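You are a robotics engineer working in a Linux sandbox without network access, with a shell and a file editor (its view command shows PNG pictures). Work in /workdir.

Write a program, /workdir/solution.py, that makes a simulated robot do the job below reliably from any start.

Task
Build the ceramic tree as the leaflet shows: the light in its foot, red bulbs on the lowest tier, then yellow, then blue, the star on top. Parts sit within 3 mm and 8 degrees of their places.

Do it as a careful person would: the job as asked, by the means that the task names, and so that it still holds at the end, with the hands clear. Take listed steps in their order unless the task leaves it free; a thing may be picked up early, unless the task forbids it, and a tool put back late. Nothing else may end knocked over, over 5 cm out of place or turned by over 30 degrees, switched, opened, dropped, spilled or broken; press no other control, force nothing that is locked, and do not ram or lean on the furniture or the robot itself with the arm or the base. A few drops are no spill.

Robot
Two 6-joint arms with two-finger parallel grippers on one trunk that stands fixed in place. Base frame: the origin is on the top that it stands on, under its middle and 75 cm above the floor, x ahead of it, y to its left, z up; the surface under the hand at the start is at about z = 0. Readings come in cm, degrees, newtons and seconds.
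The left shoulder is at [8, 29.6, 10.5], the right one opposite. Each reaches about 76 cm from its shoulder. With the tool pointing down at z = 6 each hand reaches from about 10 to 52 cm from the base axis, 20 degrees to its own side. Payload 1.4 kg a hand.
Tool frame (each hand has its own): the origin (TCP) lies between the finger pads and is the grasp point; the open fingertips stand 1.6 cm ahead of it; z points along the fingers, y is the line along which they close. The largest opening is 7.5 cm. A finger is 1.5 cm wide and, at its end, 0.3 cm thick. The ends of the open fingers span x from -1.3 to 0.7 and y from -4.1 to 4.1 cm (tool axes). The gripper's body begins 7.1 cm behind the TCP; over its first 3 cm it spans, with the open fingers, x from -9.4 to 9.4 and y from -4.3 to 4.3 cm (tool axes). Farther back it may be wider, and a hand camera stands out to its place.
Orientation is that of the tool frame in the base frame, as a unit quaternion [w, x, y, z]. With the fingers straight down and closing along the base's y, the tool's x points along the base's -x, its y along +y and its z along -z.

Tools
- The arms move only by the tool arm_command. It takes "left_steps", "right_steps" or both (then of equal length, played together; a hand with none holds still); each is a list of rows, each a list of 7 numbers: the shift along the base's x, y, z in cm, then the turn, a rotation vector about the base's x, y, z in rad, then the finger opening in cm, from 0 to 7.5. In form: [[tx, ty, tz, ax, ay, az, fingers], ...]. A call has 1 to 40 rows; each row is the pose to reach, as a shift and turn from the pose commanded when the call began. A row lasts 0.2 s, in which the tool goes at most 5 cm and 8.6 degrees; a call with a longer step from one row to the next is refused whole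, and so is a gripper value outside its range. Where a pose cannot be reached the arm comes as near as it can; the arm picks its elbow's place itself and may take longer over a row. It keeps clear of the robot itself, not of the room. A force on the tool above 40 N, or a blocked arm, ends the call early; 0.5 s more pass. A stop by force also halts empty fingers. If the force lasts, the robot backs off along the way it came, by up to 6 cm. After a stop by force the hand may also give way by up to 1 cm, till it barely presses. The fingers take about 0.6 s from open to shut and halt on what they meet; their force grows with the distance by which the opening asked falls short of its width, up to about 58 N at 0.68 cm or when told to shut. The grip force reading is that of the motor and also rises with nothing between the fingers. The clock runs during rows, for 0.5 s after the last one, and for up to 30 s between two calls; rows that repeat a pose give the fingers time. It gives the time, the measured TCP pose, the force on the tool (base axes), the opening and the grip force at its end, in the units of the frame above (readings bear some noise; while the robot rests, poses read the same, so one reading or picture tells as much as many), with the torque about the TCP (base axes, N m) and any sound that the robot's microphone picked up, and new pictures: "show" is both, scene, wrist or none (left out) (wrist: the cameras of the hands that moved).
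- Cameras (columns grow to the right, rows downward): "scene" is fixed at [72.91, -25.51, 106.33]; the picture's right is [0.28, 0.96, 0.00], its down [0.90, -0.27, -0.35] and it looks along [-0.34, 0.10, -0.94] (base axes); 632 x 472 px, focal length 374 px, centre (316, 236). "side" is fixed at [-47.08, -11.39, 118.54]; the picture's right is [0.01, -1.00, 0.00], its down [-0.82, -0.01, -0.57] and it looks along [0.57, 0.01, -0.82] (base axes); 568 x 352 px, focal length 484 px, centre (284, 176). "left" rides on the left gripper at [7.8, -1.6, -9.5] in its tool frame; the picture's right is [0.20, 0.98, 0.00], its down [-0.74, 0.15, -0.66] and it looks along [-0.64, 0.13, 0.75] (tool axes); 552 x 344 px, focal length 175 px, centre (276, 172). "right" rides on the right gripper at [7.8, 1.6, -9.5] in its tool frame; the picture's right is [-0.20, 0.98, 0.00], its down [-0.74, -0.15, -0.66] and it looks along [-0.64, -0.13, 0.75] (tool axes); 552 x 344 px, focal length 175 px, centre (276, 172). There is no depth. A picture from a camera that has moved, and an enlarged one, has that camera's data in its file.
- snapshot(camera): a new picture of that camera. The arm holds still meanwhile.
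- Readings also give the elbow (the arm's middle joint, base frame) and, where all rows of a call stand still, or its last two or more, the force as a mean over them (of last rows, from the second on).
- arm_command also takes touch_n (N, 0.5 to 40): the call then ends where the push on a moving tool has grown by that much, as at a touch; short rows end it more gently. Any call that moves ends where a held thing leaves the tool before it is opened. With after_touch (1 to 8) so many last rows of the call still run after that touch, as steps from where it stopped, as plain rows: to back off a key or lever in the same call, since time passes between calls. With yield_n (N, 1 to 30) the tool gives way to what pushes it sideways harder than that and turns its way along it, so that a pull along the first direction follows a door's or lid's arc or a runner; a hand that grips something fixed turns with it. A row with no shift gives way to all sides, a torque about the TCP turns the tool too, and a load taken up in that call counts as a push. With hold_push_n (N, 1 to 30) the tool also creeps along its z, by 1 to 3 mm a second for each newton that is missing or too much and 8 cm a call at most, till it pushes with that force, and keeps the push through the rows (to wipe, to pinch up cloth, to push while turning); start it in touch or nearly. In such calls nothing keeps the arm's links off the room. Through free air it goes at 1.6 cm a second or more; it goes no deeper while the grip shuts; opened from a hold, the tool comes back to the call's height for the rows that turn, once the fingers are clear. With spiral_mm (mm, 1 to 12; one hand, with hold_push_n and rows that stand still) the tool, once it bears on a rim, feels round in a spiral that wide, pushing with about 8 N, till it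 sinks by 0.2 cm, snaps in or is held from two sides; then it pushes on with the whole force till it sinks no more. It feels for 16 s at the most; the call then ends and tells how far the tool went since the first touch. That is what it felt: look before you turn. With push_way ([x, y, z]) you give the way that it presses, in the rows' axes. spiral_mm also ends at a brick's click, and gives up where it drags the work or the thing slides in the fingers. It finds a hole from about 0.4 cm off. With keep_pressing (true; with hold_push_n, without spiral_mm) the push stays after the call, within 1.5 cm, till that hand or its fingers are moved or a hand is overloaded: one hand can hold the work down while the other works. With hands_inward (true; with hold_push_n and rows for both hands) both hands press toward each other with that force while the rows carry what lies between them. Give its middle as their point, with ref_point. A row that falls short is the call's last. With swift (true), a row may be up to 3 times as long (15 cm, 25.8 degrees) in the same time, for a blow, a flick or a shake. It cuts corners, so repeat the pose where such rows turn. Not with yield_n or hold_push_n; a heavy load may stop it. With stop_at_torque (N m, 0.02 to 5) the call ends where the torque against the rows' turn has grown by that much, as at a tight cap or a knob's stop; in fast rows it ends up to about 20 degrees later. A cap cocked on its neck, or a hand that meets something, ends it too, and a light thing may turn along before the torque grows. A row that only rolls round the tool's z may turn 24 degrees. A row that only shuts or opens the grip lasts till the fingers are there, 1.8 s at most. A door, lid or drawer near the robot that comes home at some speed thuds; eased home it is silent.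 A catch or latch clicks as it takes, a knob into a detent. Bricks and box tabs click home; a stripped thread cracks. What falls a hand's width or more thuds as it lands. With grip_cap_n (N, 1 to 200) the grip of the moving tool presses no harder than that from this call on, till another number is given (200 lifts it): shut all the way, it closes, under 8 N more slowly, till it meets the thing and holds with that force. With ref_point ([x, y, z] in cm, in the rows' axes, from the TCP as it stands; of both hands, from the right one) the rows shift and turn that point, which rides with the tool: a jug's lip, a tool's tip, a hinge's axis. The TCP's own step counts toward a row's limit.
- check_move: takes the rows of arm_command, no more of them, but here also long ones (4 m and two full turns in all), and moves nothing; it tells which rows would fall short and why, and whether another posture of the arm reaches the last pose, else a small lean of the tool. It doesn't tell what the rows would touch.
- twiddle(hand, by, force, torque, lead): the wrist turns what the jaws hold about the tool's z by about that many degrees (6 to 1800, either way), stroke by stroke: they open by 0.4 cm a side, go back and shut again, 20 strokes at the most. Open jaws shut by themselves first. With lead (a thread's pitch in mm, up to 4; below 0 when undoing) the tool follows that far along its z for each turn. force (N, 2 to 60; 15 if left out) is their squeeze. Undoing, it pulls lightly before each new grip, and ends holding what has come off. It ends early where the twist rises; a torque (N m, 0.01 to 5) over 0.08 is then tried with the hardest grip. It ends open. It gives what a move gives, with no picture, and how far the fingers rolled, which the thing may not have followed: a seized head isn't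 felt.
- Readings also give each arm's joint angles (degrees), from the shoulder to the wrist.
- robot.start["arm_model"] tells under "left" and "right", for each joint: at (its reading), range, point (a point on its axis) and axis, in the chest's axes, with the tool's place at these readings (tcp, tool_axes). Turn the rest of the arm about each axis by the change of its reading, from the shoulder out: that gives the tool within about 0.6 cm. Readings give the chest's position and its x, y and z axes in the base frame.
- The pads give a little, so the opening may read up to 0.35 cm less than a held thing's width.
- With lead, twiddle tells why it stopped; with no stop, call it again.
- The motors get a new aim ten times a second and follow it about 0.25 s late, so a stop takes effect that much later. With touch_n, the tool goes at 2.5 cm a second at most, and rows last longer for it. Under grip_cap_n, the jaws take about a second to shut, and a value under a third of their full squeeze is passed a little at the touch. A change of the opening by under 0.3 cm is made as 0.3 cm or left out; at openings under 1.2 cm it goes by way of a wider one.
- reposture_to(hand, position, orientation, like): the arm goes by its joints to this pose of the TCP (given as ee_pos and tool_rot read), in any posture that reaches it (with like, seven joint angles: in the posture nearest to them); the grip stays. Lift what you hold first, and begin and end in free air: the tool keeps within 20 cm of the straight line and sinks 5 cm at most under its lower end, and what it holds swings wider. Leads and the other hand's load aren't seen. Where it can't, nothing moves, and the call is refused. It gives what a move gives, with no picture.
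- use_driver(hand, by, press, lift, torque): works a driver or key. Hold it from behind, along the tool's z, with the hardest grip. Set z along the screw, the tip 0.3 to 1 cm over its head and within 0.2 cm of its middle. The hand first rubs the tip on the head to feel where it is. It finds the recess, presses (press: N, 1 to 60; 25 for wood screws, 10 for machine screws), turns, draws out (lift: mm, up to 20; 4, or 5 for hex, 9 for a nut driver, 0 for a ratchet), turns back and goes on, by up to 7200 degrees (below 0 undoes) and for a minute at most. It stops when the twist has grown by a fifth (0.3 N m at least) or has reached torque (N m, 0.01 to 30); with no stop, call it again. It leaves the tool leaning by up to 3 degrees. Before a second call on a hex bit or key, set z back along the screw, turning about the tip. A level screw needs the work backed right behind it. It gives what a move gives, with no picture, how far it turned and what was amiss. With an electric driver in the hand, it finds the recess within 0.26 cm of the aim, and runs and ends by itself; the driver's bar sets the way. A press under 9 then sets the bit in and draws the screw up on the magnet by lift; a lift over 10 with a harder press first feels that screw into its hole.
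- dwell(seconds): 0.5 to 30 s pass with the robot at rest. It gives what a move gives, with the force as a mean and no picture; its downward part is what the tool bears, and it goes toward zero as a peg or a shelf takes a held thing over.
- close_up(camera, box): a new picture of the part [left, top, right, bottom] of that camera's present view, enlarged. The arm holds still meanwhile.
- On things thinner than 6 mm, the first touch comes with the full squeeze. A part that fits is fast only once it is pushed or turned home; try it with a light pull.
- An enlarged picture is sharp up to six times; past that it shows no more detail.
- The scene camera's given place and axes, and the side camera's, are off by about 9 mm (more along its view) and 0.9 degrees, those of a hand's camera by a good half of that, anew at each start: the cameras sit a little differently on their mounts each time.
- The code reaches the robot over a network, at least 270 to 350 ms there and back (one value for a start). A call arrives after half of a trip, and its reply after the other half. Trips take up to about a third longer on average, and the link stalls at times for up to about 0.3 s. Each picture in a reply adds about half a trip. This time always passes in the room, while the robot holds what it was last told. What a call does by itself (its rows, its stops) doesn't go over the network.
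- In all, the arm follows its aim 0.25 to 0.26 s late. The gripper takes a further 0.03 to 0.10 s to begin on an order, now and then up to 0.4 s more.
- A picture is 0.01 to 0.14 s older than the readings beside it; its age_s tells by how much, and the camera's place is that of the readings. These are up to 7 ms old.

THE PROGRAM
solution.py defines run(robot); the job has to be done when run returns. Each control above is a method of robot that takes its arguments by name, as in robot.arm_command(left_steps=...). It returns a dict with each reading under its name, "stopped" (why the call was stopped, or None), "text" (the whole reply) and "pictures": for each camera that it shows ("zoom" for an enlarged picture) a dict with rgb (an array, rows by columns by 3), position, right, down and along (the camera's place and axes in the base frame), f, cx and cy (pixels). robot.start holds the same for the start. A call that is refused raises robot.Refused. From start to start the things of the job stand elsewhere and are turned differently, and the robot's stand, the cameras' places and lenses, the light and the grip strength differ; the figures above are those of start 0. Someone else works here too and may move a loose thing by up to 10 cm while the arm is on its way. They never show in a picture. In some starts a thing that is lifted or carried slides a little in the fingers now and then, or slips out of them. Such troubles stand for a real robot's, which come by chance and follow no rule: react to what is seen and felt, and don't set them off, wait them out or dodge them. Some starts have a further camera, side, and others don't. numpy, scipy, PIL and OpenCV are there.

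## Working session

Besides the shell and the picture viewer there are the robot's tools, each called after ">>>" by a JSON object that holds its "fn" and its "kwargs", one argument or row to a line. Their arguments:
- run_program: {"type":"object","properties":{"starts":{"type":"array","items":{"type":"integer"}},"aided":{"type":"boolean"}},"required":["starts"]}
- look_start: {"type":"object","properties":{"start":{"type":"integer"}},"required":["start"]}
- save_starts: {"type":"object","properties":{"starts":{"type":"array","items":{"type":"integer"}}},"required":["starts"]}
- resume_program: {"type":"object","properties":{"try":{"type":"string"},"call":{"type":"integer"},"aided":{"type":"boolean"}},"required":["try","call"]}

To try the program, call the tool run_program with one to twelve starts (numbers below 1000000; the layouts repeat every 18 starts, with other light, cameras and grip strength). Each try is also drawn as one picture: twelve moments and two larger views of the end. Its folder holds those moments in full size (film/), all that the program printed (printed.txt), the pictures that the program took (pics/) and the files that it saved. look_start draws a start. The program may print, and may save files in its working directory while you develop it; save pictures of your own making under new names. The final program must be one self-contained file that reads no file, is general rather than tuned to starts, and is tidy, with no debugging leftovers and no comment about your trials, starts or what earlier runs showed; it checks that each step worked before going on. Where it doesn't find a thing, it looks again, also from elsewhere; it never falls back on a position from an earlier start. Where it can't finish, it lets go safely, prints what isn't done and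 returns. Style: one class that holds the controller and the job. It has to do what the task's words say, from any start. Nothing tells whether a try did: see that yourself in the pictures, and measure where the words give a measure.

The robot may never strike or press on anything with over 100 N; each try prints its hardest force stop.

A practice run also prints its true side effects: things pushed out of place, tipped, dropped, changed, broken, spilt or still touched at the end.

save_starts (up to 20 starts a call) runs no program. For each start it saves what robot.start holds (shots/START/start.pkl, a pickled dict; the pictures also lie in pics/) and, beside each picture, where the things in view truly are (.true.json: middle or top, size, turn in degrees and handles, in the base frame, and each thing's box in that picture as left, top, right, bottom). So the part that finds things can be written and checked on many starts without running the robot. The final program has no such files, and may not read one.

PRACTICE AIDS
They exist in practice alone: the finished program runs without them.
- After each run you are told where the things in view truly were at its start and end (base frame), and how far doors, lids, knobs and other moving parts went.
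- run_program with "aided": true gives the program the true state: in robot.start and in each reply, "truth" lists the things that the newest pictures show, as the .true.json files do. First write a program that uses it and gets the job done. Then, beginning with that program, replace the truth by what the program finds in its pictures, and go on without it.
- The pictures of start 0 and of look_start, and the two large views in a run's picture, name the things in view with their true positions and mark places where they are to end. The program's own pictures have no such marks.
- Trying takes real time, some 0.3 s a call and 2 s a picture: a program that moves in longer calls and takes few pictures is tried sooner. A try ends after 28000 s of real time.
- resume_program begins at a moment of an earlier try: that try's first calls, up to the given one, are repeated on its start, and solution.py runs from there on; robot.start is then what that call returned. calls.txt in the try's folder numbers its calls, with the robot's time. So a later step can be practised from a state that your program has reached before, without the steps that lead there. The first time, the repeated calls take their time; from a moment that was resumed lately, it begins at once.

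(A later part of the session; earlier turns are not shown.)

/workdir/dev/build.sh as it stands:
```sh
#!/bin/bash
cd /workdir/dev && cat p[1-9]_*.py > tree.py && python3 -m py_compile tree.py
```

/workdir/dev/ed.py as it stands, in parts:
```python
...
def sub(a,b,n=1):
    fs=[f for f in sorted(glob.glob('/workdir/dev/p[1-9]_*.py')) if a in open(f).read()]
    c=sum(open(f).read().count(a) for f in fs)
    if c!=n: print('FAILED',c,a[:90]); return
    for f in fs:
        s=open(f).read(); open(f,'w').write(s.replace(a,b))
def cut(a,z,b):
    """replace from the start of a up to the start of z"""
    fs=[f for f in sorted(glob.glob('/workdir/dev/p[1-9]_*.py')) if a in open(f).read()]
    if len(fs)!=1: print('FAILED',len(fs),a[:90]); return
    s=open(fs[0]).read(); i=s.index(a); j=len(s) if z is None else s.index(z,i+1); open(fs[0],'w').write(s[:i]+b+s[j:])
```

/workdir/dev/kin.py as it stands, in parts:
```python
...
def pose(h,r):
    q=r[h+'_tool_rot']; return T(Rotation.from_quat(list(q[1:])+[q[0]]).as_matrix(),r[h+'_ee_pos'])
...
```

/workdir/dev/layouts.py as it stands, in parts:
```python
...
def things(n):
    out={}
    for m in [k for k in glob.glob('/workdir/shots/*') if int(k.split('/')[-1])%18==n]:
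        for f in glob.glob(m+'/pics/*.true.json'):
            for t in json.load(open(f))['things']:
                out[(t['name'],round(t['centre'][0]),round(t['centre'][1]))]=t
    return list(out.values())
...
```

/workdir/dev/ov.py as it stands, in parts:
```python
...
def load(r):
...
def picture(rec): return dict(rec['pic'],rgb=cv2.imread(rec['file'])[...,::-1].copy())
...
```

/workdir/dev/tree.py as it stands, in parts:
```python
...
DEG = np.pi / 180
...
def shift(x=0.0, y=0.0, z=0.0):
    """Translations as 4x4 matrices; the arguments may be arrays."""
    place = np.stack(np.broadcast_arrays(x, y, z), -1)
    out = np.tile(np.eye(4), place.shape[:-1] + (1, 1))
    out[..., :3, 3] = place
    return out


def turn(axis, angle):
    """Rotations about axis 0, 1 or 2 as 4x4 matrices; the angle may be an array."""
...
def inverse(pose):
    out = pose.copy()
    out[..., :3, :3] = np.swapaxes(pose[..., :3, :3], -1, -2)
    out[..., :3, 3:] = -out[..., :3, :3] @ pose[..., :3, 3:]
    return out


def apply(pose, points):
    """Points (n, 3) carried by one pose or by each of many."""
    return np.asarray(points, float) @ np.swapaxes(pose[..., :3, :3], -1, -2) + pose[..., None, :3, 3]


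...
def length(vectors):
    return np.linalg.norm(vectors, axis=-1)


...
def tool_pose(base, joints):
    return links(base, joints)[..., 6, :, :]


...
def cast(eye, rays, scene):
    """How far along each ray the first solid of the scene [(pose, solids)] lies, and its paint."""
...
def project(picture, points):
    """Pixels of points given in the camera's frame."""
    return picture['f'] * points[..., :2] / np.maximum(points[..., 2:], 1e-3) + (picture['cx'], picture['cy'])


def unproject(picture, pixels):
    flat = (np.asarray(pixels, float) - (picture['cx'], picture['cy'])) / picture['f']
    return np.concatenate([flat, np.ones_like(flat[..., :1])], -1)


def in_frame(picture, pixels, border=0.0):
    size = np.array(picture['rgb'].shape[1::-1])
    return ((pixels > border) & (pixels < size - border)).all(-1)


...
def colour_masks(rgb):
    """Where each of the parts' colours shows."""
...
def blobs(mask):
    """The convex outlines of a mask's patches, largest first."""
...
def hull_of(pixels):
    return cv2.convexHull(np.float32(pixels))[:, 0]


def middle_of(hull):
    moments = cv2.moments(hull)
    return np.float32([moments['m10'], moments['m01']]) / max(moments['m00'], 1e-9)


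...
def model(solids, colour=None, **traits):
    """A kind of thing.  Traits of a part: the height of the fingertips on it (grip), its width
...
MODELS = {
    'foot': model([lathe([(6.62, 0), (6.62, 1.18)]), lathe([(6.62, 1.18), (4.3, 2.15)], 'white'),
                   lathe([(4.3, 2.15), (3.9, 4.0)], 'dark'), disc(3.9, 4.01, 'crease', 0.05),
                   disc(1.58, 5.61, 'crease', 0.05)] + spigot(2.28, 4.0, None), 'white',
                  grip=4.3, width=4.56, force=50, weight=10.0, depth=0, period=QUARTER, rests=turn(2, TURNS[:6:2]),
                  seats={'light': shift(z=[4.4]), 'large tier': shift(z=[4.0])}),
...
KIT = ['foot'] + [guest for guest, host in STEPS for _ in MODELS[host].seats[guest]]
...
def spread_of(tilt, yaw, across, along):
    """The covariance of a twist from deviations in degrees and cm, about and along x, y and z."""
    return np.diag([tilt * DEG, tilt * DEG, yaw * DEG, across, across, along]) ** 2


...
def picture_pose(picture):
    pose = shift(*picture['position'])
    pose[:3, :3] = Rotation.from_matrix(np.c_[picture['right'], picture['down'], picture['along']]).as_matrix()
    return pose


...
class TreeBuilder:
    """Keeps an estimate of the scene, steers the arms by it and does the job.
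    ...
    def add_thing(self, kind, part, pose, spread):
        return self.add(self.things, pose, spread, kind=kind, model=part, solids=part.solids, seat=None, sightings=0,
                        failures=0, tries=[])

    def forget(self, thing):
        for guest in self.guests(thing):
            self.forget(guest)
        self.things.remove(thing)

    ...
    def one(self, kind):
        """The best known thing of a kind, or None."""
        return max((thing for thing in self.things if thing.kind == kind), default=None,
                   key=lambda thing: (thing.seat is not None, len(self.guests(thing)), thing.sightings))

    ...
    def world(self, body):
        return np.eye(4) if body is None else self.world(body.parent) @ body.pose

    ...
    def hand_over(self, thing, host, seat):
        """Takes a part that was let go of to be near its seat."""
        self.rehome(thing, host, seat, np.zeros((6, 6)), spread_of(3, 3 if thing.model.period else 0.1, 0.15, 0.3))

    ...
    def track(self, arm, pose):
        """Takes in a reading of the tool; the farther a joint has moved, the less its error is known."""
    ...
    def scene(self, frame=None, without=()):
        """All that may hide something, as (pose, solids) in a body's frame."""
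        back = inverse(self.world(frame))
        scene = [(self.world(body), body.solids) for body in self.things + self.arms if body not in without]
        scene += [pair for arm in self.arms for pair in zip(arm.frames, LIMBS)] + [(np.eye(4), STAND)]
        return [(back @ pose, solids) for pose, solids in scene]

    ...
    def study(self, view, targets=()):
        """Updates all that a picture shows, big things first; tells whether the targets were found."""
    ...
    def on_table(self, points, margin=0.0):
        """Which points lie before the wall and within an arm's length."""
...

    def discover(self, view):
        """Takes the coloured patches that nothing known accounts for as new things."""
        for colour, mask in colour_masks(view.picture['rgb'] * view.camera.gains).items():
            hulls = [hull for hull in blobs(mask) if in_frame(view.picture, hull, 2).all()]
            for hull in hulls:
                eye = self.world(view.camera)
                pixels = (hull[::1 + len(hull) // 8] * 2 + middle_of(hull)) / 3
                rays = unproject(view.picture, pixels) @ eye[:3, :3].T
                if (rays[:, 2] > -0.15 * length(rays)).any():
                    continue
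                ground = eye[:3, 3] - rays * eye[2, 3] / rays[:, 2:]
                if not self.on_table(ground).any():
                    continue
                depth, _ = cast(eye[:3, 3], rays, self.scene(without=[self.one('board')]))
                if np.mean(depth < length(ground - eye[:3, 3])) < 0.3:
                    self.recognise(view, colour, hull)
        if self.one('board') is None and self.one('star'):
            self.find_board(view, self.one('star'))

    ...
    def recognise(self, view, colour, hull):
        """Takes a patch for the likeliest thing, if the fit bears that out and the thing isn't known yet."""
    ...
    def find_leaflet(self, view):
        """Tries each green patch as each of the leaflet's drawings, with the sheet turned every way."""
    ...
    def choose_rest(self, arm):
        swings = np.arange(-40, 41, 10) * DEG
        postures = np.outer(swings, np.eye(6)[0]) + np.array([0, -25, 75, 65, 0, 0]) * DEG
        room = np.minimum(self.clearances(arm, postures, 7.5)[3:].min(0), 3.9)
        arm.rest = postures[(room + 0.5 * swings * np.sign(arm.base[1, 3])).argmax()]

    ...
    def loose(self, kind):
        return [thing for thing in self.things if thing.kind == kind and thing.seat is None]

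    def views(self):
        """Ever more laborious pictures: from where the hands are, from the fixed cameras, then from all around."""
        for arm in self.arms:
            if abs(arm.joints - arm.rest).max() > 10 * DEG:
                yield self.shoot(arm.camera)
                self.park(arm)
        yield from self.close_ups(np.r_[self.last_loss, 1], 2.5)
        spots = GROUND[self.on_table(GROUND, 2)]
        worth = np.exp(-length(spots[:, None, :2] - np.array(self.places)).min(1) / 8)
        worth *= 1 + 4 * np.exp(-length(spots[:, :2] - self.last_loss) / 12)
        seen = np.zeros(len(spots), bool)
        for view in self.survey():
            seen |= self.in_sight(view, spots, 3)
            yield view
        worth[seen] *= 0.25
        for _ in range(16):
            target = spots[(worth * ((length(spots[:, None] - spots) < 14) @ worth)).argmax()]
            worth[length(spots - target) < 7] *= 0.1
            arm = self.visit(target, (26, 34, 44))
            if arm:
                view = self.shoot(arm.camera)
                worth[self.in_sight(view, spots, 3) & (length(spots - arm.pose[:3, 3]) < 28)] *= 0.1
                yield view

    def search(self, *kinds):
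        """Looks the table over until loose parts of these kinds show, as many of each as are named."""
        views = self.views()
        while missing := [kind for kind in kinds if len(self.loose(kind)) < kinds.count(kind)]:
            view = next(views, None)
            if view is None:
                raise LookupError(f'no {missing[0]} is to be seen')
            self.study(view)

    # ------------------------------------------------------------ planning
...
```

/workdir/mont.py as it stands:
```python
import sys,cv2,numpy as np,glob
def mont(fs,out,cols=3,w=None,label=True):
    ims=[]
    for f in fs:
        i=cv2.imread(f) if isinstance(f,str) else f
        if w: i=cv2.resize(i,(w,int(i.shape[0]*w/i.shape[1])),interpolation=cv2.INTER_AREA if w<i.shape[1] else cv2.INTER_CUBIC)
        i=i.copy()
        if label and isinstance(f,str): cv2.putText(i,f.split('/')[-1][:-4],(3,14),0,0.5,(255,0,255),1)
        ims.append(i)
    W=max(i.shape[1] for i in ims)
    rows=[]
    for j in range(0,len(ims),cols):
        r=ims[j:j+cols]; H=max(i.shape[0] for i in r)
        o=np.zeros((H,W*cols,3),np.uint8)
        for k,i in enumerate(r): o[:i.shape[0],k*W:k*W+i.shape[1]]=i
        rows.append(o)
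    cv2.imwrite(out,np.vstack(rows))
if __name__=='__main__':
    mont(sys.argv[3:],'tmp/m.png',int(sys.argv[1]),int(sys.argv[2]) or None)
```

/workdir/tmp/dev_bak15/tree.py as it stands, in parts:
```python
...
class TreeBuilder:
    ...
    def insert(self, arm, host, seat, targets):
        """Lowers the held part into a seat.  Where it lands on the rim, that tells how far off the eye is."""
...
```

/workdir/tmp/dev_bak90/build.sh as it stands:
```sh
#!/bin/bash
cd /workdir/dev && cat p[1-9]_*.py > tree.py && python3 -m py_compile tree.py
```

View /workdir/tmp/m.png

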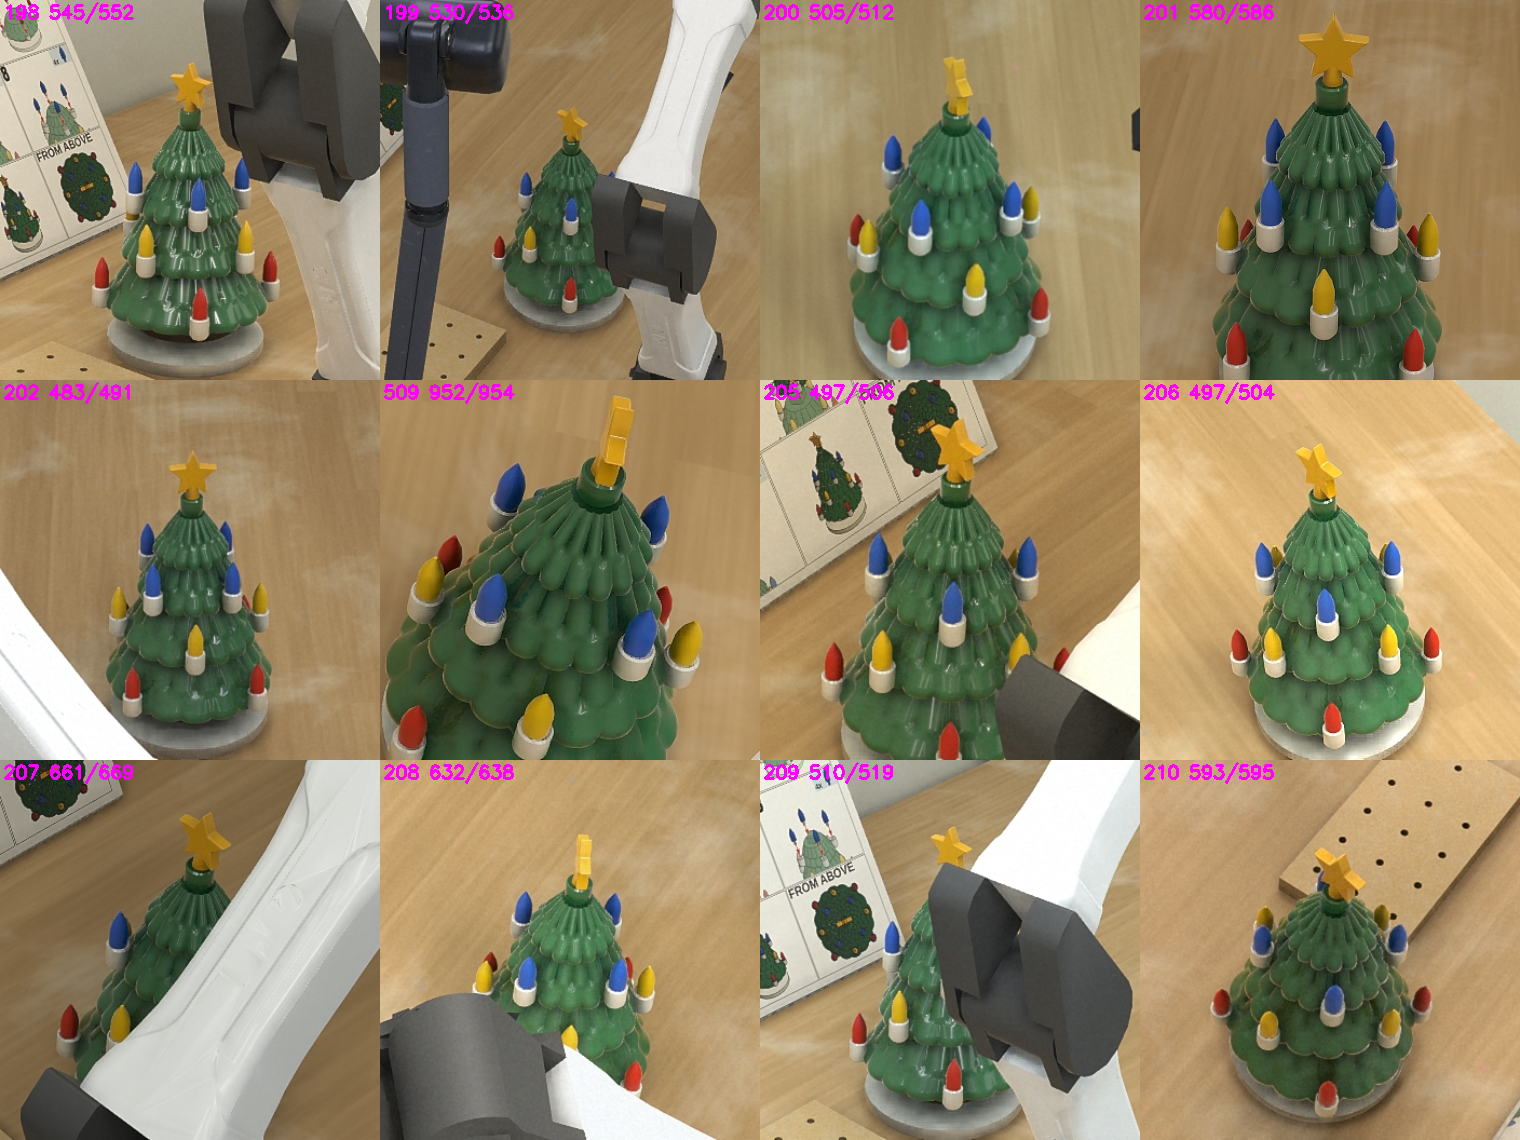

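```bash
cd /workdir; cat > tmp/lst.py <<'E'
import glob,json,os,sys,numpy as np
run,s,a,b=sys.argv[1],sys.argv[2],int(sys.argv[3]),int(sys.argv[4])
fs=sorted(glob.glob(f'/workdir/runs/{run}_start{s}/pics/*.json'),key=lambda f:int(os.path.basename(f).split('_')[0]))
out=[]
for f in fs:
    n=os.path.basename(f)[:-5]
    if a<=int(n.split('_')[0])<=b: out.append(f"{n[:5]}{np.round(json.load(open(f))['position']).astype(int).tolist()}".replace(' ',''))
print(' '.join(out))
E
python3 tmp/lst.py 090 208 0 175; echo; python3 tmp/lst.py 090 207 215 400
```

```text
000_l[32,28,21] 000_s[-23,-47,95] 000_s[-12,83,122] 000_r[32,-28,22] 004_z[-23,-47,95] 005_z[-23,-47,95] 006_z[-23,-47,95] 007_z[-23,-47,95] 008_z[-23,-47,95] 009_z[-23,-47,95] 010_z[-23,-47,95] 011_z[-12,83,122] 013_z[-12,83,122] 014_z[-12,83,122] 015_z[-12,83,122] 016_z[-12,83,122] 017_z[-12,83,122] 018_z[-12,83,122] 019_z[-12,83,122] 020_z[-12,83,122] 022_z[-12,83,122] 024_z[36,36,23] 025_l[36,36,23] 029_z[40,5,16] 030_l[40,5,16] 034_z[42,23,19] 035_l[42,23,19] 039_z[29,-33,24] 040_r[29,-33,24] 043_z[36,-35,20] 044_r[36,-35,20] 048_z[35,-22,20] 049_r[35,-22,20] 050_r[35,-22,20] 053_z[-23,-47,95] 054_z[-12,83,122] 055_z[-23,-47,95] 056_z[-23,-47,95] 057_z[-23,-47,95] 058_z[-23,-47,95] 059_z[-23,-47,95] 061_z[-23,-47,95] 062_z[-23,-47,95] 063_z[-12,83,122] 064_z[-12,83,122] 065_z[-12,83,122] 066_z[-12,83,122] 067_z[-12,83,122] 069_z[-12,83,122] 070_z[-12,83,122] 071_z[-12,83,122] 072_z[-12,83,122] 073_z[-12,83,122] 076_l[22,6,21] 078_l[18,25,23] 081_l[31,0,17] 083_l[3,22,24] 086_l[21,15,24] 088_l[4,-1,22] 094_r[28,-31,20] 096_r[7,1,21] 102_l[32,36,20] 105_l[24,14,21] 107_l[47,34,12] 110_l[3,-1,28] 112_l[19,20,24] 116_r[24,-19,23] 120_l[12,4,21] 123_l[36,8,17] 124_l[36,8,17] 126_z[-23,-47,95] 127_z[-12,83,122] 128_z[-23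,-47,95] 129_z[-23,-47,95] 130_z[-23,-47,95] 132_z[-23,-47,95] 133_z[-23,-47,95] 134_z[-23,-47,95] 135_z[-23,-47,95] 136_z[-12,83,122] 137_z[-12,83,122] 138_z[-12,83,122] 139_z[-12,83,122] 140_z[-12,83,122] 141_z[-12,83,122] 142_z[-12,83,122] 143_z[-12,83,122] 144_z[-12,83,122] 145_z[-12,83,122] 146_z[-12,83,122] 149_r[16,-16,20] 153_l[27,33,24] 155_l[9,2,21] 156_z[9,2,21] 161_r[7,-13,20] 163_z[7,-13,16] 165_z[7,-13,14] 169_z[7,-13,20] 172_z[16,-16,15]

215_z[33,-27,18] 217_z[33,-27,18] 220_z[33,-27,18] 224_z[33,-27,20] 227_r[23,-22,18] 230_z[22,-22,15] 232_z[22,-22,12] 235_z[22,-22,18] 237_z[37,-25,22] 239_z[37,-25,18] 244_z[37,-25,21] 246_r[49,-31,17] 247_z[49,-31,17] 248_r[49,-31,17] 249_r[49,-31,17] 252_z[-19,33,72] 253_z[-58,-18,105] 254_z[-19,33,72] 255_z[-19,33,72] 256_z[-19,33,72] 257_z[-19,33,72] 258_z[-19,33,72] 259_z[-19,33,72] 260_z[-58,-18,105] 261_z[-58,-18,105] 262_z[-58,-18,105] 263_z[-58,-18,105] 264_z[-58,-18,105] 265_z[-58,-18,105] 266_z[-58,-18,105] 267_z[-58,-18,105] 269_l[37,1,16] 273_r[24,-25,23] 276_l[13,10,23] 280_r[28,-10,20] 282_r[14,3,20] 284_r[13,-22,23] 286_r[44,-19,16] 290_l[6,-1,20] 293_r[16,-20,23] 295_r[12,5,21] 297_r[33,-12,16] 300_r[32,-32,23] 302_r[10,-20,20] 306_l[25,-3,16] 308_l[14,8,20] 312_r[36,-12,16] 313_r[36,-12,16] 315_z[-19,33,72] 316_z[-58,-18,105] 317_z[-19,33,72] 318_z[-19,33,72] 319_z[-19,33,72] 320_z[-19,33,72] 321_z[-19,33,72] 322_z[-19,33,72] 323_z[-58,-18,105] 324_z[-58,-18,105] 325_z[-58,-18,105] 327_z[-58,-18,105] 328_z[-58,-18,105] 329_z[-58,-18,105] 330_z[-58,-18,105] 331_z[-58,-18,105] 333_r[31,-18,20] 335_r[24,-25,23] 338_l[13,10,23] 343_r[14,4,20] 345_r[28,-10,19] 347_r[13,-22,23] 349_r[44,-18,16] 352_l[6,-1,20] 356_r[21,-13,20] 358_r[5,5,21] 360_r[33,-12,16] 362_r[32,-44,16] 365_r[42,-37,18] 367_z[42,-37,13] 369_z[42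,-37,13] 371_z[42,-37,12] 374_z[42,-37,18] 376_z[20,-28,26] 378_z[28,-32,26] 380_z[28,-32,22] 382_z[28,-33,22] 387_z[28,-33,24] 389_r[41,-13,15] 391_z[41,-13,11] 393_z[41,-13,9] 396_z[41,-13,14] 398_z[22,-34,23] 400_z[22,-34,19]
```

```bash
cd /workdir; P=runs/090_start207/pics; Q=runs/090_start208/pics; python3 mont.py 4 400 $P/246_right.png $P/252_zoom.png $P/253_zoom.png $P/273_right.png $P/300_right.png $P/362_right.png $P/286_right.png $P/335_right.png $Q/000_scene.png $Q/088_left.png $Q/096_right.png $Q/149_right.png $Q/083_left.png $Q/110_left.png $Q/116_right.png $Q/120_left.png
```

```text
(no output)
```

View /workdir/tmp/m.png

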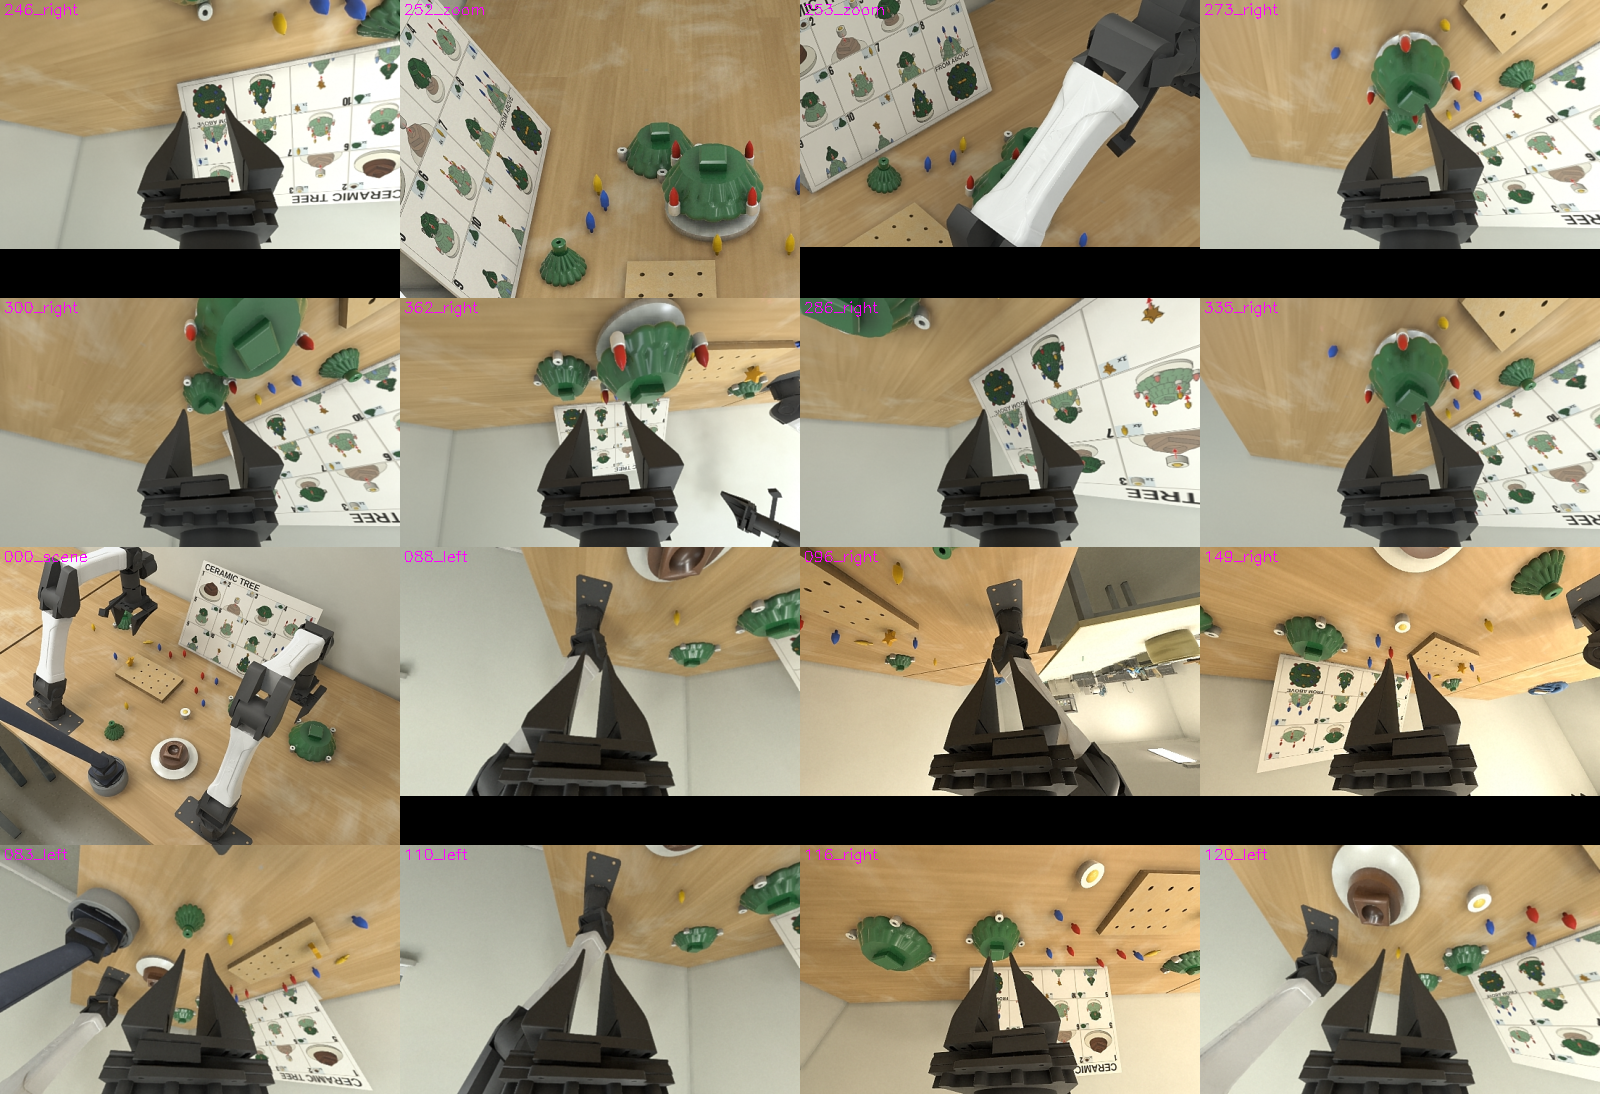

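>>> {"fn": "save_starts", "kwargs": {
  "starts": [207,208]
}}

```text
shots/207: start.pkl, pics/000_scene.true.json, pics/000_right.true.json, pics/000_left.true.json, pics/000_side.true.json
shots/208: start.pkl, pics/000_scene.true.json, pics/000_right.true.json, pics/000_left.true.json, pics/000_side.true.json
```

```bash
cd /workdir; cat runs/090_start208/pics/004_zoom.json | head -c 700; echo; Q=runs/090_start208/pics; python3 mont.py 6 260 $Q/00[4-9]_zoom.png $Q/01[0-9]_zoom.png $Q/02[0-2]_zoom.png
```

```text
{"position": [-23.36, -47.1, 95.29], "right": [0.6004, -0.7997, 0.0], "down": [-0.6216, -0.4667, -0.6291], "along": [0.5031, 0.3777, -0.7773], "f": 1078.6, "cx": 517.4, "cy": 371.2, "age_s": 0.11}
```

View /workdir/tmp/m.png

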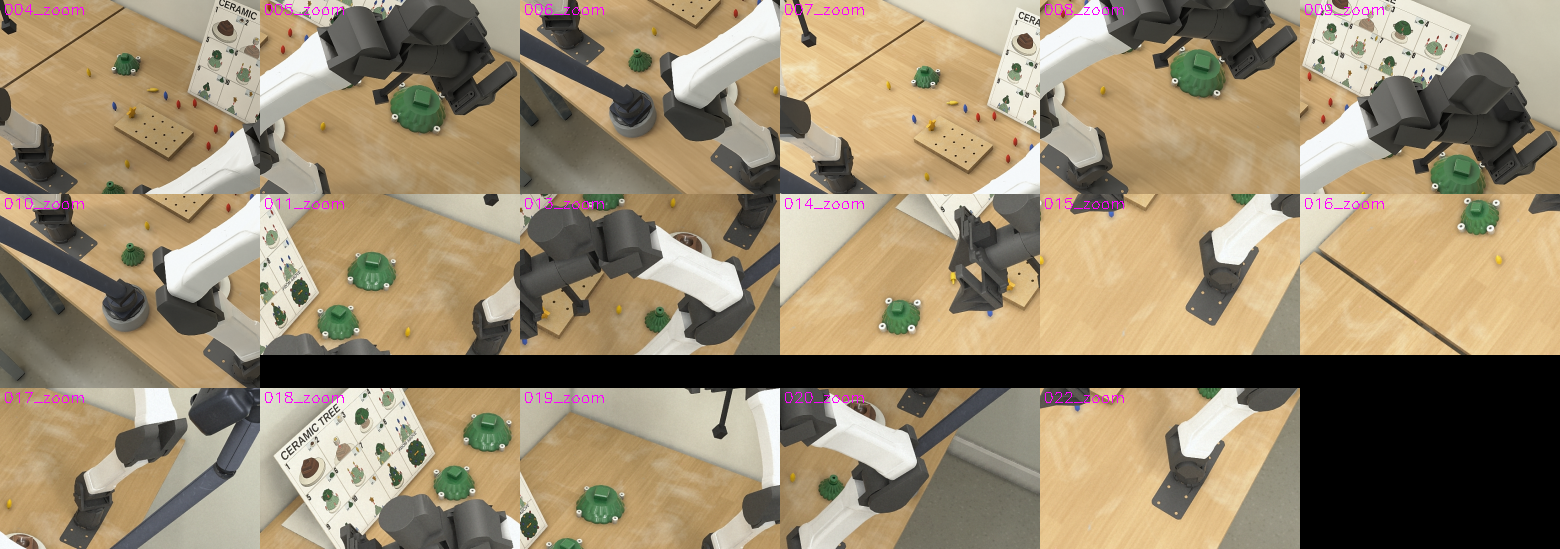

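```bash
cd /workdir; python3 tmp/lst.py 090 201 365 500; echo; python3 tmp/lst.py 090 509 800 930
```

```text
366_z[28,-32,24] 371_z[28,-32,26] 373_r[35,-16,15] 375_z[34,-16,10] 377_z[34,-15,9] 379_z[35,-15,10] 382_z[35,-15,15] 385_z[33,-41,12] 390_z[33,-41,16] 392_z[33,-36,18] 394_r[34,-39,17] 396_z[33,-39,12] 398_z[34,-39,11] 401_z[34,-39,16] 406_z[34,5,12] 410_z[35,6,16] 413_r[18,14,16] 415_z[18,14,11] 417_z[18,14,10] 420_z[18,14,15] 424_z[33,-37,31] 426_z[34,-38,28] 428_z[33,-38,28] 430_z[33,-38,28] 434_z[34,-38,30] 437_r[36,-7,16] 438_z[36,-7,16] 439_r[36,-7,16] 441_r[20,11,14] 443_z[21,11,10] 446_z[21,11,8] 448_z[21,11,8] 451_z[21,11,13] 453_z[20,-24,25] 455_z[20,-24,22] 457_z[20,-24,22] 459_z[20,-24,22] 461_z[20,-24,22] 465_z[20,-24,24] 467_r[20,-27,15] 470_z[20,-27,11] 472_z[20,-27,9] 475_z[20,-27,15] 477_z[30,-29,27] 479_z[30,-29,24] 481_z[30,-29,24] 483_z[30,-29,24] 487_z[30,-29,27] 489_r[16,13,14] 491_z[16,13,10] 493_z[16,13,11] 496_z[16,13,8] 498_z[16,13,8]

800_z[23,-1,11] 803_z[23,-1,16] 805_z[26,-26,28] 807_z[26,-26,24] 809_z[26,-26,25] 813_z[26,-26,27] 815_r[30,8,15] 817_z[30,8,10] 819_z[30,8,9] 822_z[30,8,14] 824_z[18,-17,30] 826_z[21,-22,30] 828_z[21,-22,26] 830_z[21,-22,26] 832_z[21,-22,26] 837_z[23,-17,30] 839_z[22,-17,25] 841_z[23,-17,25] 845_z[23,-31,28] 847_z[23,-31,24] 849_z[23,-31,24] 851_z[23,-31,24] 855_z[21,-26,28] 857_z[21,-26,24] 859_z[21,-26,24] 863_z[21,-21,27] 865_z[21,-21,24] 867_z[21,-21,24] 869_z[21,-21,24] 873_r[23,-16,27] 875_z[22,-18,21] 879_r[24,-32,25] 882_z[24,-32,21] 884_z[24,-32,21] 888_r[21,-28,25] 890_z[21,-28,21] 892_z[22,-28,21] 897_z[10,-16,25] 899_r[21,-23,24] 901_z[21,-23,20] 905_r[22,-18,24] 907_z[22,-18,20] 909_z[22,-18,19] 913_r[24,-32,23] 915_z[24,-32,19] 917_z[24,-32,19] 921_r[22,-27,23] 923_z[22,-28,19] 925_z[22,-28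,19] 930_z[22,-27,20]
```

```bash
cd /workdir; python3 tmp/lst.py 090 201 300 366; P=runs/090_start201/pics; Q=runs/090_start509/pics; python3 mont.py 6 270 $Q/822_zoom.png $Q/832_zoom.png $Q/841_zoom.png $Q/851_zoom.png $Q/859_zoom.png $Q/869_zoom.png $Q/873_right.png $Q/875_zoom.png $Q/884_zoom.png $Q/892_zoom.png $Q/897_zoom.png $Q/901_zoom.png $Q/909_zoom.png $Q/917_zoom.png $Q/925_zoom.png $Q/930_zoom.png $P/382_zoom.png $P/385_zoom.png $P/390_zoom.png $P/392_zoom.png $P/401_zoom.png $P/406_zoom.png $P/410_zoom.png $P/437_right.png
```

```text
303_z[23,-34,22] 305_r[45,-31,16] 307_z[45,-31,13] 309_z[45,-31,10] 312_z[45,-31,16] 314_z[30,-22,24] 316_z[30,-22,21] 319_z[31,-22,21] 321_z[30,-22,21] 325_z[30,-22,23] 327_r[11,-16,17] 329_z[10,-16,14] 331_z[11,-16,11] 334_z[11,-16,17] 337_z[35,-21,25] 339_z[35,-21,22] 341_z[35,-21,22] 345_z[35,-21,24] 348_r[17,2,16] 350_z[17,2,12] 352_z[17,2,10] 356_z[18,2,16] 358_z[15,-25,28] 360_z[28,-32,28] 362_z[28,-32,24] 364_z[28,-32,24] 366_z[28,-32,24]
```

View /workdir/tmp/m.png

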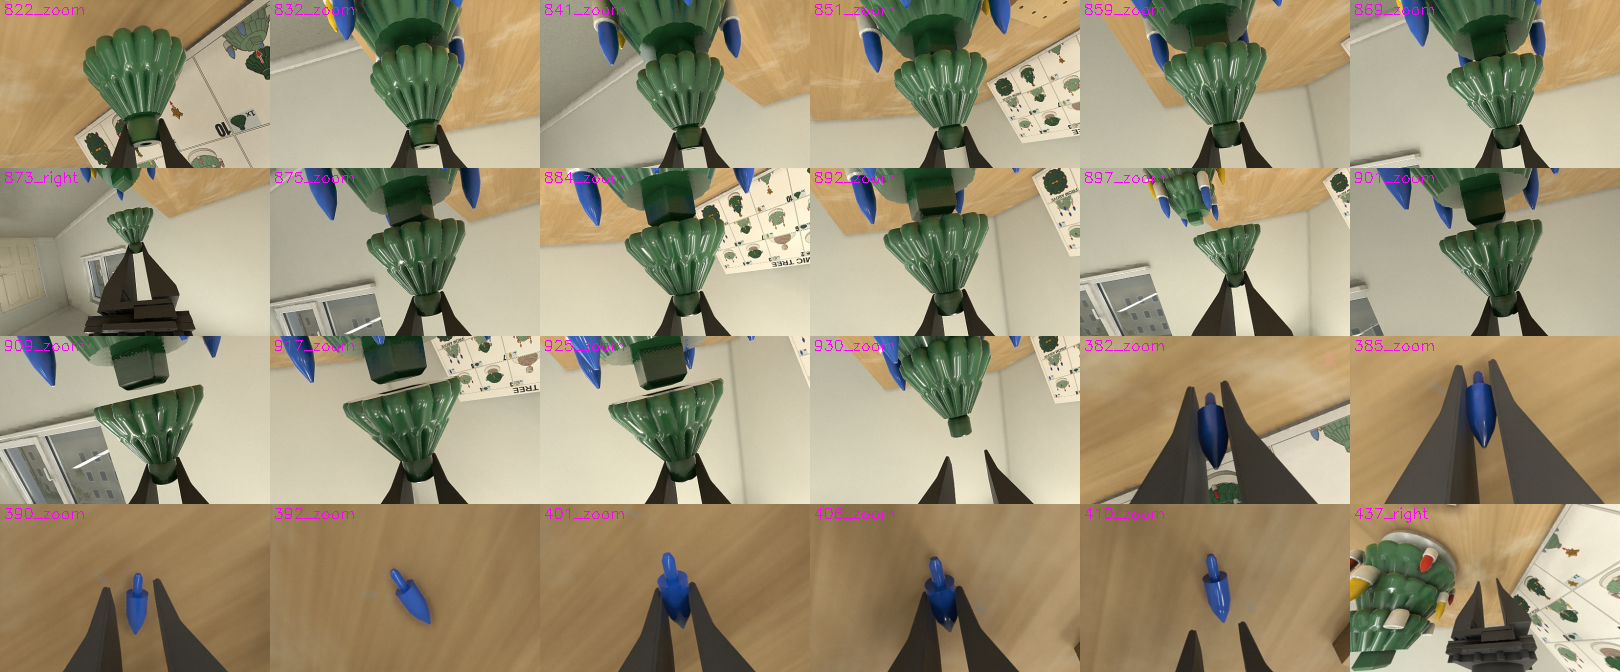

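```bash
cd /workdir/dev; python3 - <<'E'
from ed import *
cut('''    def discover(self, view):''','''        if self.one('board') is None and self.one('star'):''','''    def unexplained(self, view, hull):
        """The places of the table that show in a patch; none where it is off the table or belongs to something known."""
        eye = self.world(view.camera)
        pixels = (hull[::1 + len(hull) // 8] * 2 + middle_of(hull)) / 3
        rays = unproject(view.picture, pixels) @ eye[:3, :3].T
        if (rays[:, 2] > -0.15 * length(rays)).any():
            return []
        ground = eye[:3, 3] - rays * eye[2, 3] / rays[:, 2:]
        if not self.on_table(ground).any():
            return []
        depth, _ = cast(eye[:3, 3], rays, self.scene(without=[self.one('board')]))
        return list(ground) if np.mean(depth < length(ground - eye[:3, 3])) < 0.3 else []

    def traces(self, view, colour):
        """Places where a colour shows beside the known things; a patch that had merged with theirs is tried alone."""
        back, places = inverse(self.world(view.camera)), []
        mask = np.uint8(colour_masks(view.picture['rgb'] * view.camera.gains)[colour])
        for thing in [thing for thing in self.things if thing.model.colour == colour]:
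            corners = apply(back @ self.world(thing), thing.model.tinted)
            if corners[:, 2].min() > 2:
                shadow = np.int32(hull_of(project(view.picture, corners)))
                cv2.fillConvexPoly(mask, shadow, 0)
                cv2.polylines(mask, [shadow], True, 0, 3 + int(0.6 * view.picture['f'] / corners[:, 2].mean()))
        for hull in blobs(mask):
            ground = self.unexplained(view, hull)
            if ground and in_frame(view.picture, hull, 2).all():
                self.recognise(view, colour, hull)
            places += ground
        return places

    def discover(self, view):
        """Takes the coloured patches that nothing known accounts for as new things."""
        for colour, mask in colour_masks(view.picture['rgb'] * view.camera.gains).items():
            for hull in blobs(mask):
                if in_frame(view.picture, hull, 2).all() and self.unexplained(view, hull):
                    self.recognise(view, colour, hull)
''')
sub('''    def views(self):
        """Ever more laborious pictures: from where the hands are, from the fixed cameras, then from all around."""
''','''    def views(self, traces):
        """Ever more laborious pictures: from where the hands are, from the fixed cameras, then from all around.

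        The hands go first to the traces, a list of places that grows meanwhile.
        """
''')
sub('''            target = spots[(worth * ((length(spots[:, None] - spots) < 14) @ worth)).argmax()]
''','''            urge = worth * np.where((length(spots[:, None] - np.reshape(traces, (-1, 3))) < 3).any(1), 30, 1)
            target = spots[(urge * ((length(spots[:, None] - spots) < 14) @ urge)).argmax()]
''')
sub('''        views = self.views()
        while missing := [kind for kind in kinds if len(self.loose(kind)) < kinds.count(kind)]:
            view = next(views, None)
            if view is None:
                raise LookupError(f'no {missing[0]} is to be seen')
            self.study(view)
''','''        def missing():
            return [kind for kind in kinds if len(self.loose(kind)) < kinds.count(kind)]

        traces = []
        views = self.views(traces)
        while missing():
            view = next(views, None)
            if view is None:
                raise LookupError(f'no {missing()[0]} is to be seen')
            self.study(view)
            if missing():
                traces += self.traces(view, MODELS[missing()[0]].colour)
''')
E
cd /workdir; bash dev/build.sh; awk 'length>120{print FNR": "length}' dev/tree.py; grep -n "def discover" -A9 dev/tree.py | tail -4; cat dev/ed.py
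```

```text
1073: 121
1108-        if self.one('board') is None and self.one('star'):
1109-            self.find_board(view, self.one('star'))
1110-
1111-    def guesses(self, view, colour, hull):
import glob
def sub(a,b,n=1):
    fs=[f for f in sorted(glob.glob('/workdir/dev/p[1-9]_*.py')) if a in open(f).read()]
    c=sum(open(f).read().count(a) for f in fs)
    if c!=n: print('FAILED',c,a[:90]); return
    for f in fs:
        s=open(f).read(); open(f,'w').write(s.replace(a,b))
def cut(a,z,b):
    """replace from the start of a up to the start of z"""
    fs=[f for f in sorted(glob.glob('/workdir/dev/p[1-9]_*.py')) if a in open(f).read()]
    if len(fs)!=1: print('FAILED',len(fs),a[:90]); return
    s=open(fs[0]).read(); i=s.index(a); j=len(s) if z is None else s.index(z,i+1); open(fs[0],'w').write(s[:i]+b+s[j:])
```

```bash
cd /workdir/dev; python3 - <<'E'
from ed import *
sub('"""The places of the table that show in a patch; none where it is off the table or belongs to something known."""','"""The places of the table behind a patch; none where it is off the table or belongs to something known."""')
sub("np.reshape(traces, (-1, 3))) < 3).any(1), 30, 1)","np.reshape(traces, (-1, 3))) < 3.5).any(1), 30, 1)")
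E
cd /workdir; bash dev/build.sh; export OMP_NUM_THREADS=1; cat > tmp/tr.py <<'E'
import sys,glob,json,os,pickle,time; sys.path.insert(0,'/workdir/dev')
from tree import *
np.set_printoptions(precision=1,suppress=True,linewidth=200)
def setup(s):
    D=TreeBuilder(SimpleNamespace(start=pickle.load(open(f'/workdir/shots/{s}/start.pkl','rb'))))
    for c in D.cameras:
        if c.parent is None and D.one('leaflet') is None: D.find_leaflet(SimpleNamespace(camera=c,picture=c.picture,planes={}))
    for a in D.arms: D.choose_rest(a); D.track(a,tool_pose(a.mount,a.rest))
    return D
def view(D,s,n):
    f=glob.glob(f'/workdir/runs/090_start{s}/pics/{n:03d}_*.json')
    if not f: return None
    p=json.load(open(f[0])); p['rgb']=cv2.imread(f[0][:-4]+'png')[...,::-1].copy()
    for a in D.arms: D.track(a,tool_pose(a.mount,a.rest))
    if p['position'][2]>55: c=min((c for c in D.cameras if c.parent is None),key=lambda c:length(c.given[:3,3]-p['position']))
    else:
        nm=os.path.basename(f[0])[4:-5]
        if nm=='zoom': return None
        a=[a for a in D.arms if a.name==nm][0]; c=a.camera; D.track(a,picture_pose(p)@inverse(c.given))
    return SimpleNamespace(camera=c,picture=p,planes={})
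def show(D,s,ns,colour,kind):
    for n in ns:
        v=view(D,s,n)
        if v is None: continue
        D.study(v); found=bool(D.loose(kind)); b=list(D.things); t=time.time(); tr=[] if found else D.traces(v,colour)
        new=[(x.kind,x.pose[:3,3]) for x in D.things if not any(x is y for y in b)]
        tr=np.reshape(tr,(-1,3)); cl=[]
        for p in tr:
            if not any(length(p[:2]-q)<9 for q in cl): cl.append(p[:2])
        if found or new or cl: print(n,v.camera.name,'FOUND by study' if found else '',new,[c.round().astype(int).tolist() for c in cl],'%.2fs'%(time.time()-t))
        for x in D.loose(kind): D.forget(x)
D=setup(207)
for n in range(3,22):
    v=view(D,207,n)
    if v: D.study(v)
print(sorted(t.kind for t in D.things))
foot=D.one('foot'); L=D.one('large tier') or D.add_thing('large tier',MODELS['large tier'],shift(),spread_of(1,1,1,1))
foot.pose=shift(*foot.pose[:3,3])@turn(2,-46*DEG); D.hand_over(L,foot,shift(z=4.0)); L.seat=0
for t in D.loose('light')+D.loose('medium tier')+D.loose('red bulb'): D.forget(t)
D.missed='medium tier'; show(D,207,range(252,314),'green','medium tier')
D=setup(208)
for n in range(3,23):
    v=view(D,208,n)
    if v: D.study(v)
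print(208,sorted(set(KIT)-{t.kind for t in D.things}))
show(D,208,range(53,125),'white','foot')
E
python3 tmp/tr.py 2>&1 | cut -c1-200
```

```text
['blue bulb', 'blue bulb', 'blue bulb', 'blue bulb', 'board', 'foot', 'large tier', 'leaflet', 'light', 'medium tier', 'red bulb', 'red bulb', 'red bulb', 'red bulb', 'star', 'tip', 'yellow bulb', 'ye
252 scene  [('medium tier', array([ 51.3, -30.9,  -0. ]))] [[51, -35]] 0.06s
253 side  [] [[57, -31]] 0.03s
254 scene  [('medium tier', array([ 51.6, -31.1,  -0. ]))] [[51, -35]] 0.05s
257 scene  [('medium tier', array([ 51.6, -31.1,  -0. ]))] [[51, -35]] 0.05s
259 scene  [] [[51, -36]] 0.01s
260 side  [] [[57, -31]] 0.03s
264 side  [] [[57, -31]] 0.02s
265 side  [] [[57, -31]] 0.01s
269 left  [] [[55, -31], [55, -42]] 0.03s
273 right  [] [[54, -28]] 0.05s
280 right  [] [[54, -28], [59, -37]] 0.01s
284 right  [] [[63, -34]] 0.01s
286 right  [] [[55, -29]] 0.01s
290 left  [] [[56, -28], [65, -38]] 0.01s
293 right  [] [[58, -30]] 0.01s
297 right  [] [[54, -27]] 0.01s
300 right  [('medium tier', array([ 51.2, -30.8,   0. ]))] [[51, -27]] 0.04s
306 left  [] [[56, -30], [62, -40]] 0.04s
208 ['foot', 'light']
54 side  [] [[42, -8]] 0.03s
55 scene  [] [[16, 4]] 0.02s
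57 scene  [] [[15, 4]] 0.02s
59 scene  [] [[36, -10], [29, -1], [46, -3], [43, 92], [27, 81]] 0.02s
62 scene  [] [[15, 4]] 0.02s
63 side  [] [[20, -76], [46, -76], [26, -91], [43, -9], [50, -3], [26, -16]] 0.02s
64 side  [] [[42, -8]] 0.01s
65 side  [] [[44, -2]] 0.02s
66 side  [] [[17, 51]] 0.01s
69 side  [] [[-30, -52], [-5, -36], [19, -69], [-20, -94], [11, -15]] 0.01s
70 side  [] [[41, -7], [47, 0]] 0.03s
71 side  [] [[17, -73], [66, -55], [79, -76], [31, -106]] 0.02s
73 side  [] [[17, 51]] 0.01s
76 left  [] [[20, -11]] 0.02s
86 left  [] [[19, -10], [14, -19], [43, -13]] 0.02s
88 left  [] [[16, -17], [39, -17], [45, -24]] 0.02s
94 right  [] [[43, -21]] 0.01s
107 left  [] [[17, -17]] 0.02s
110 left  [] [[20, -15]] 0.02s
112 left  [] [[20, -9]] 0.02s
120 left  [] [[19, -8], [11, -13]] 0.01s
123 left  [] [[49, -37]] 0.01s
124 left  [] [[49, -37]] 0.01s
```

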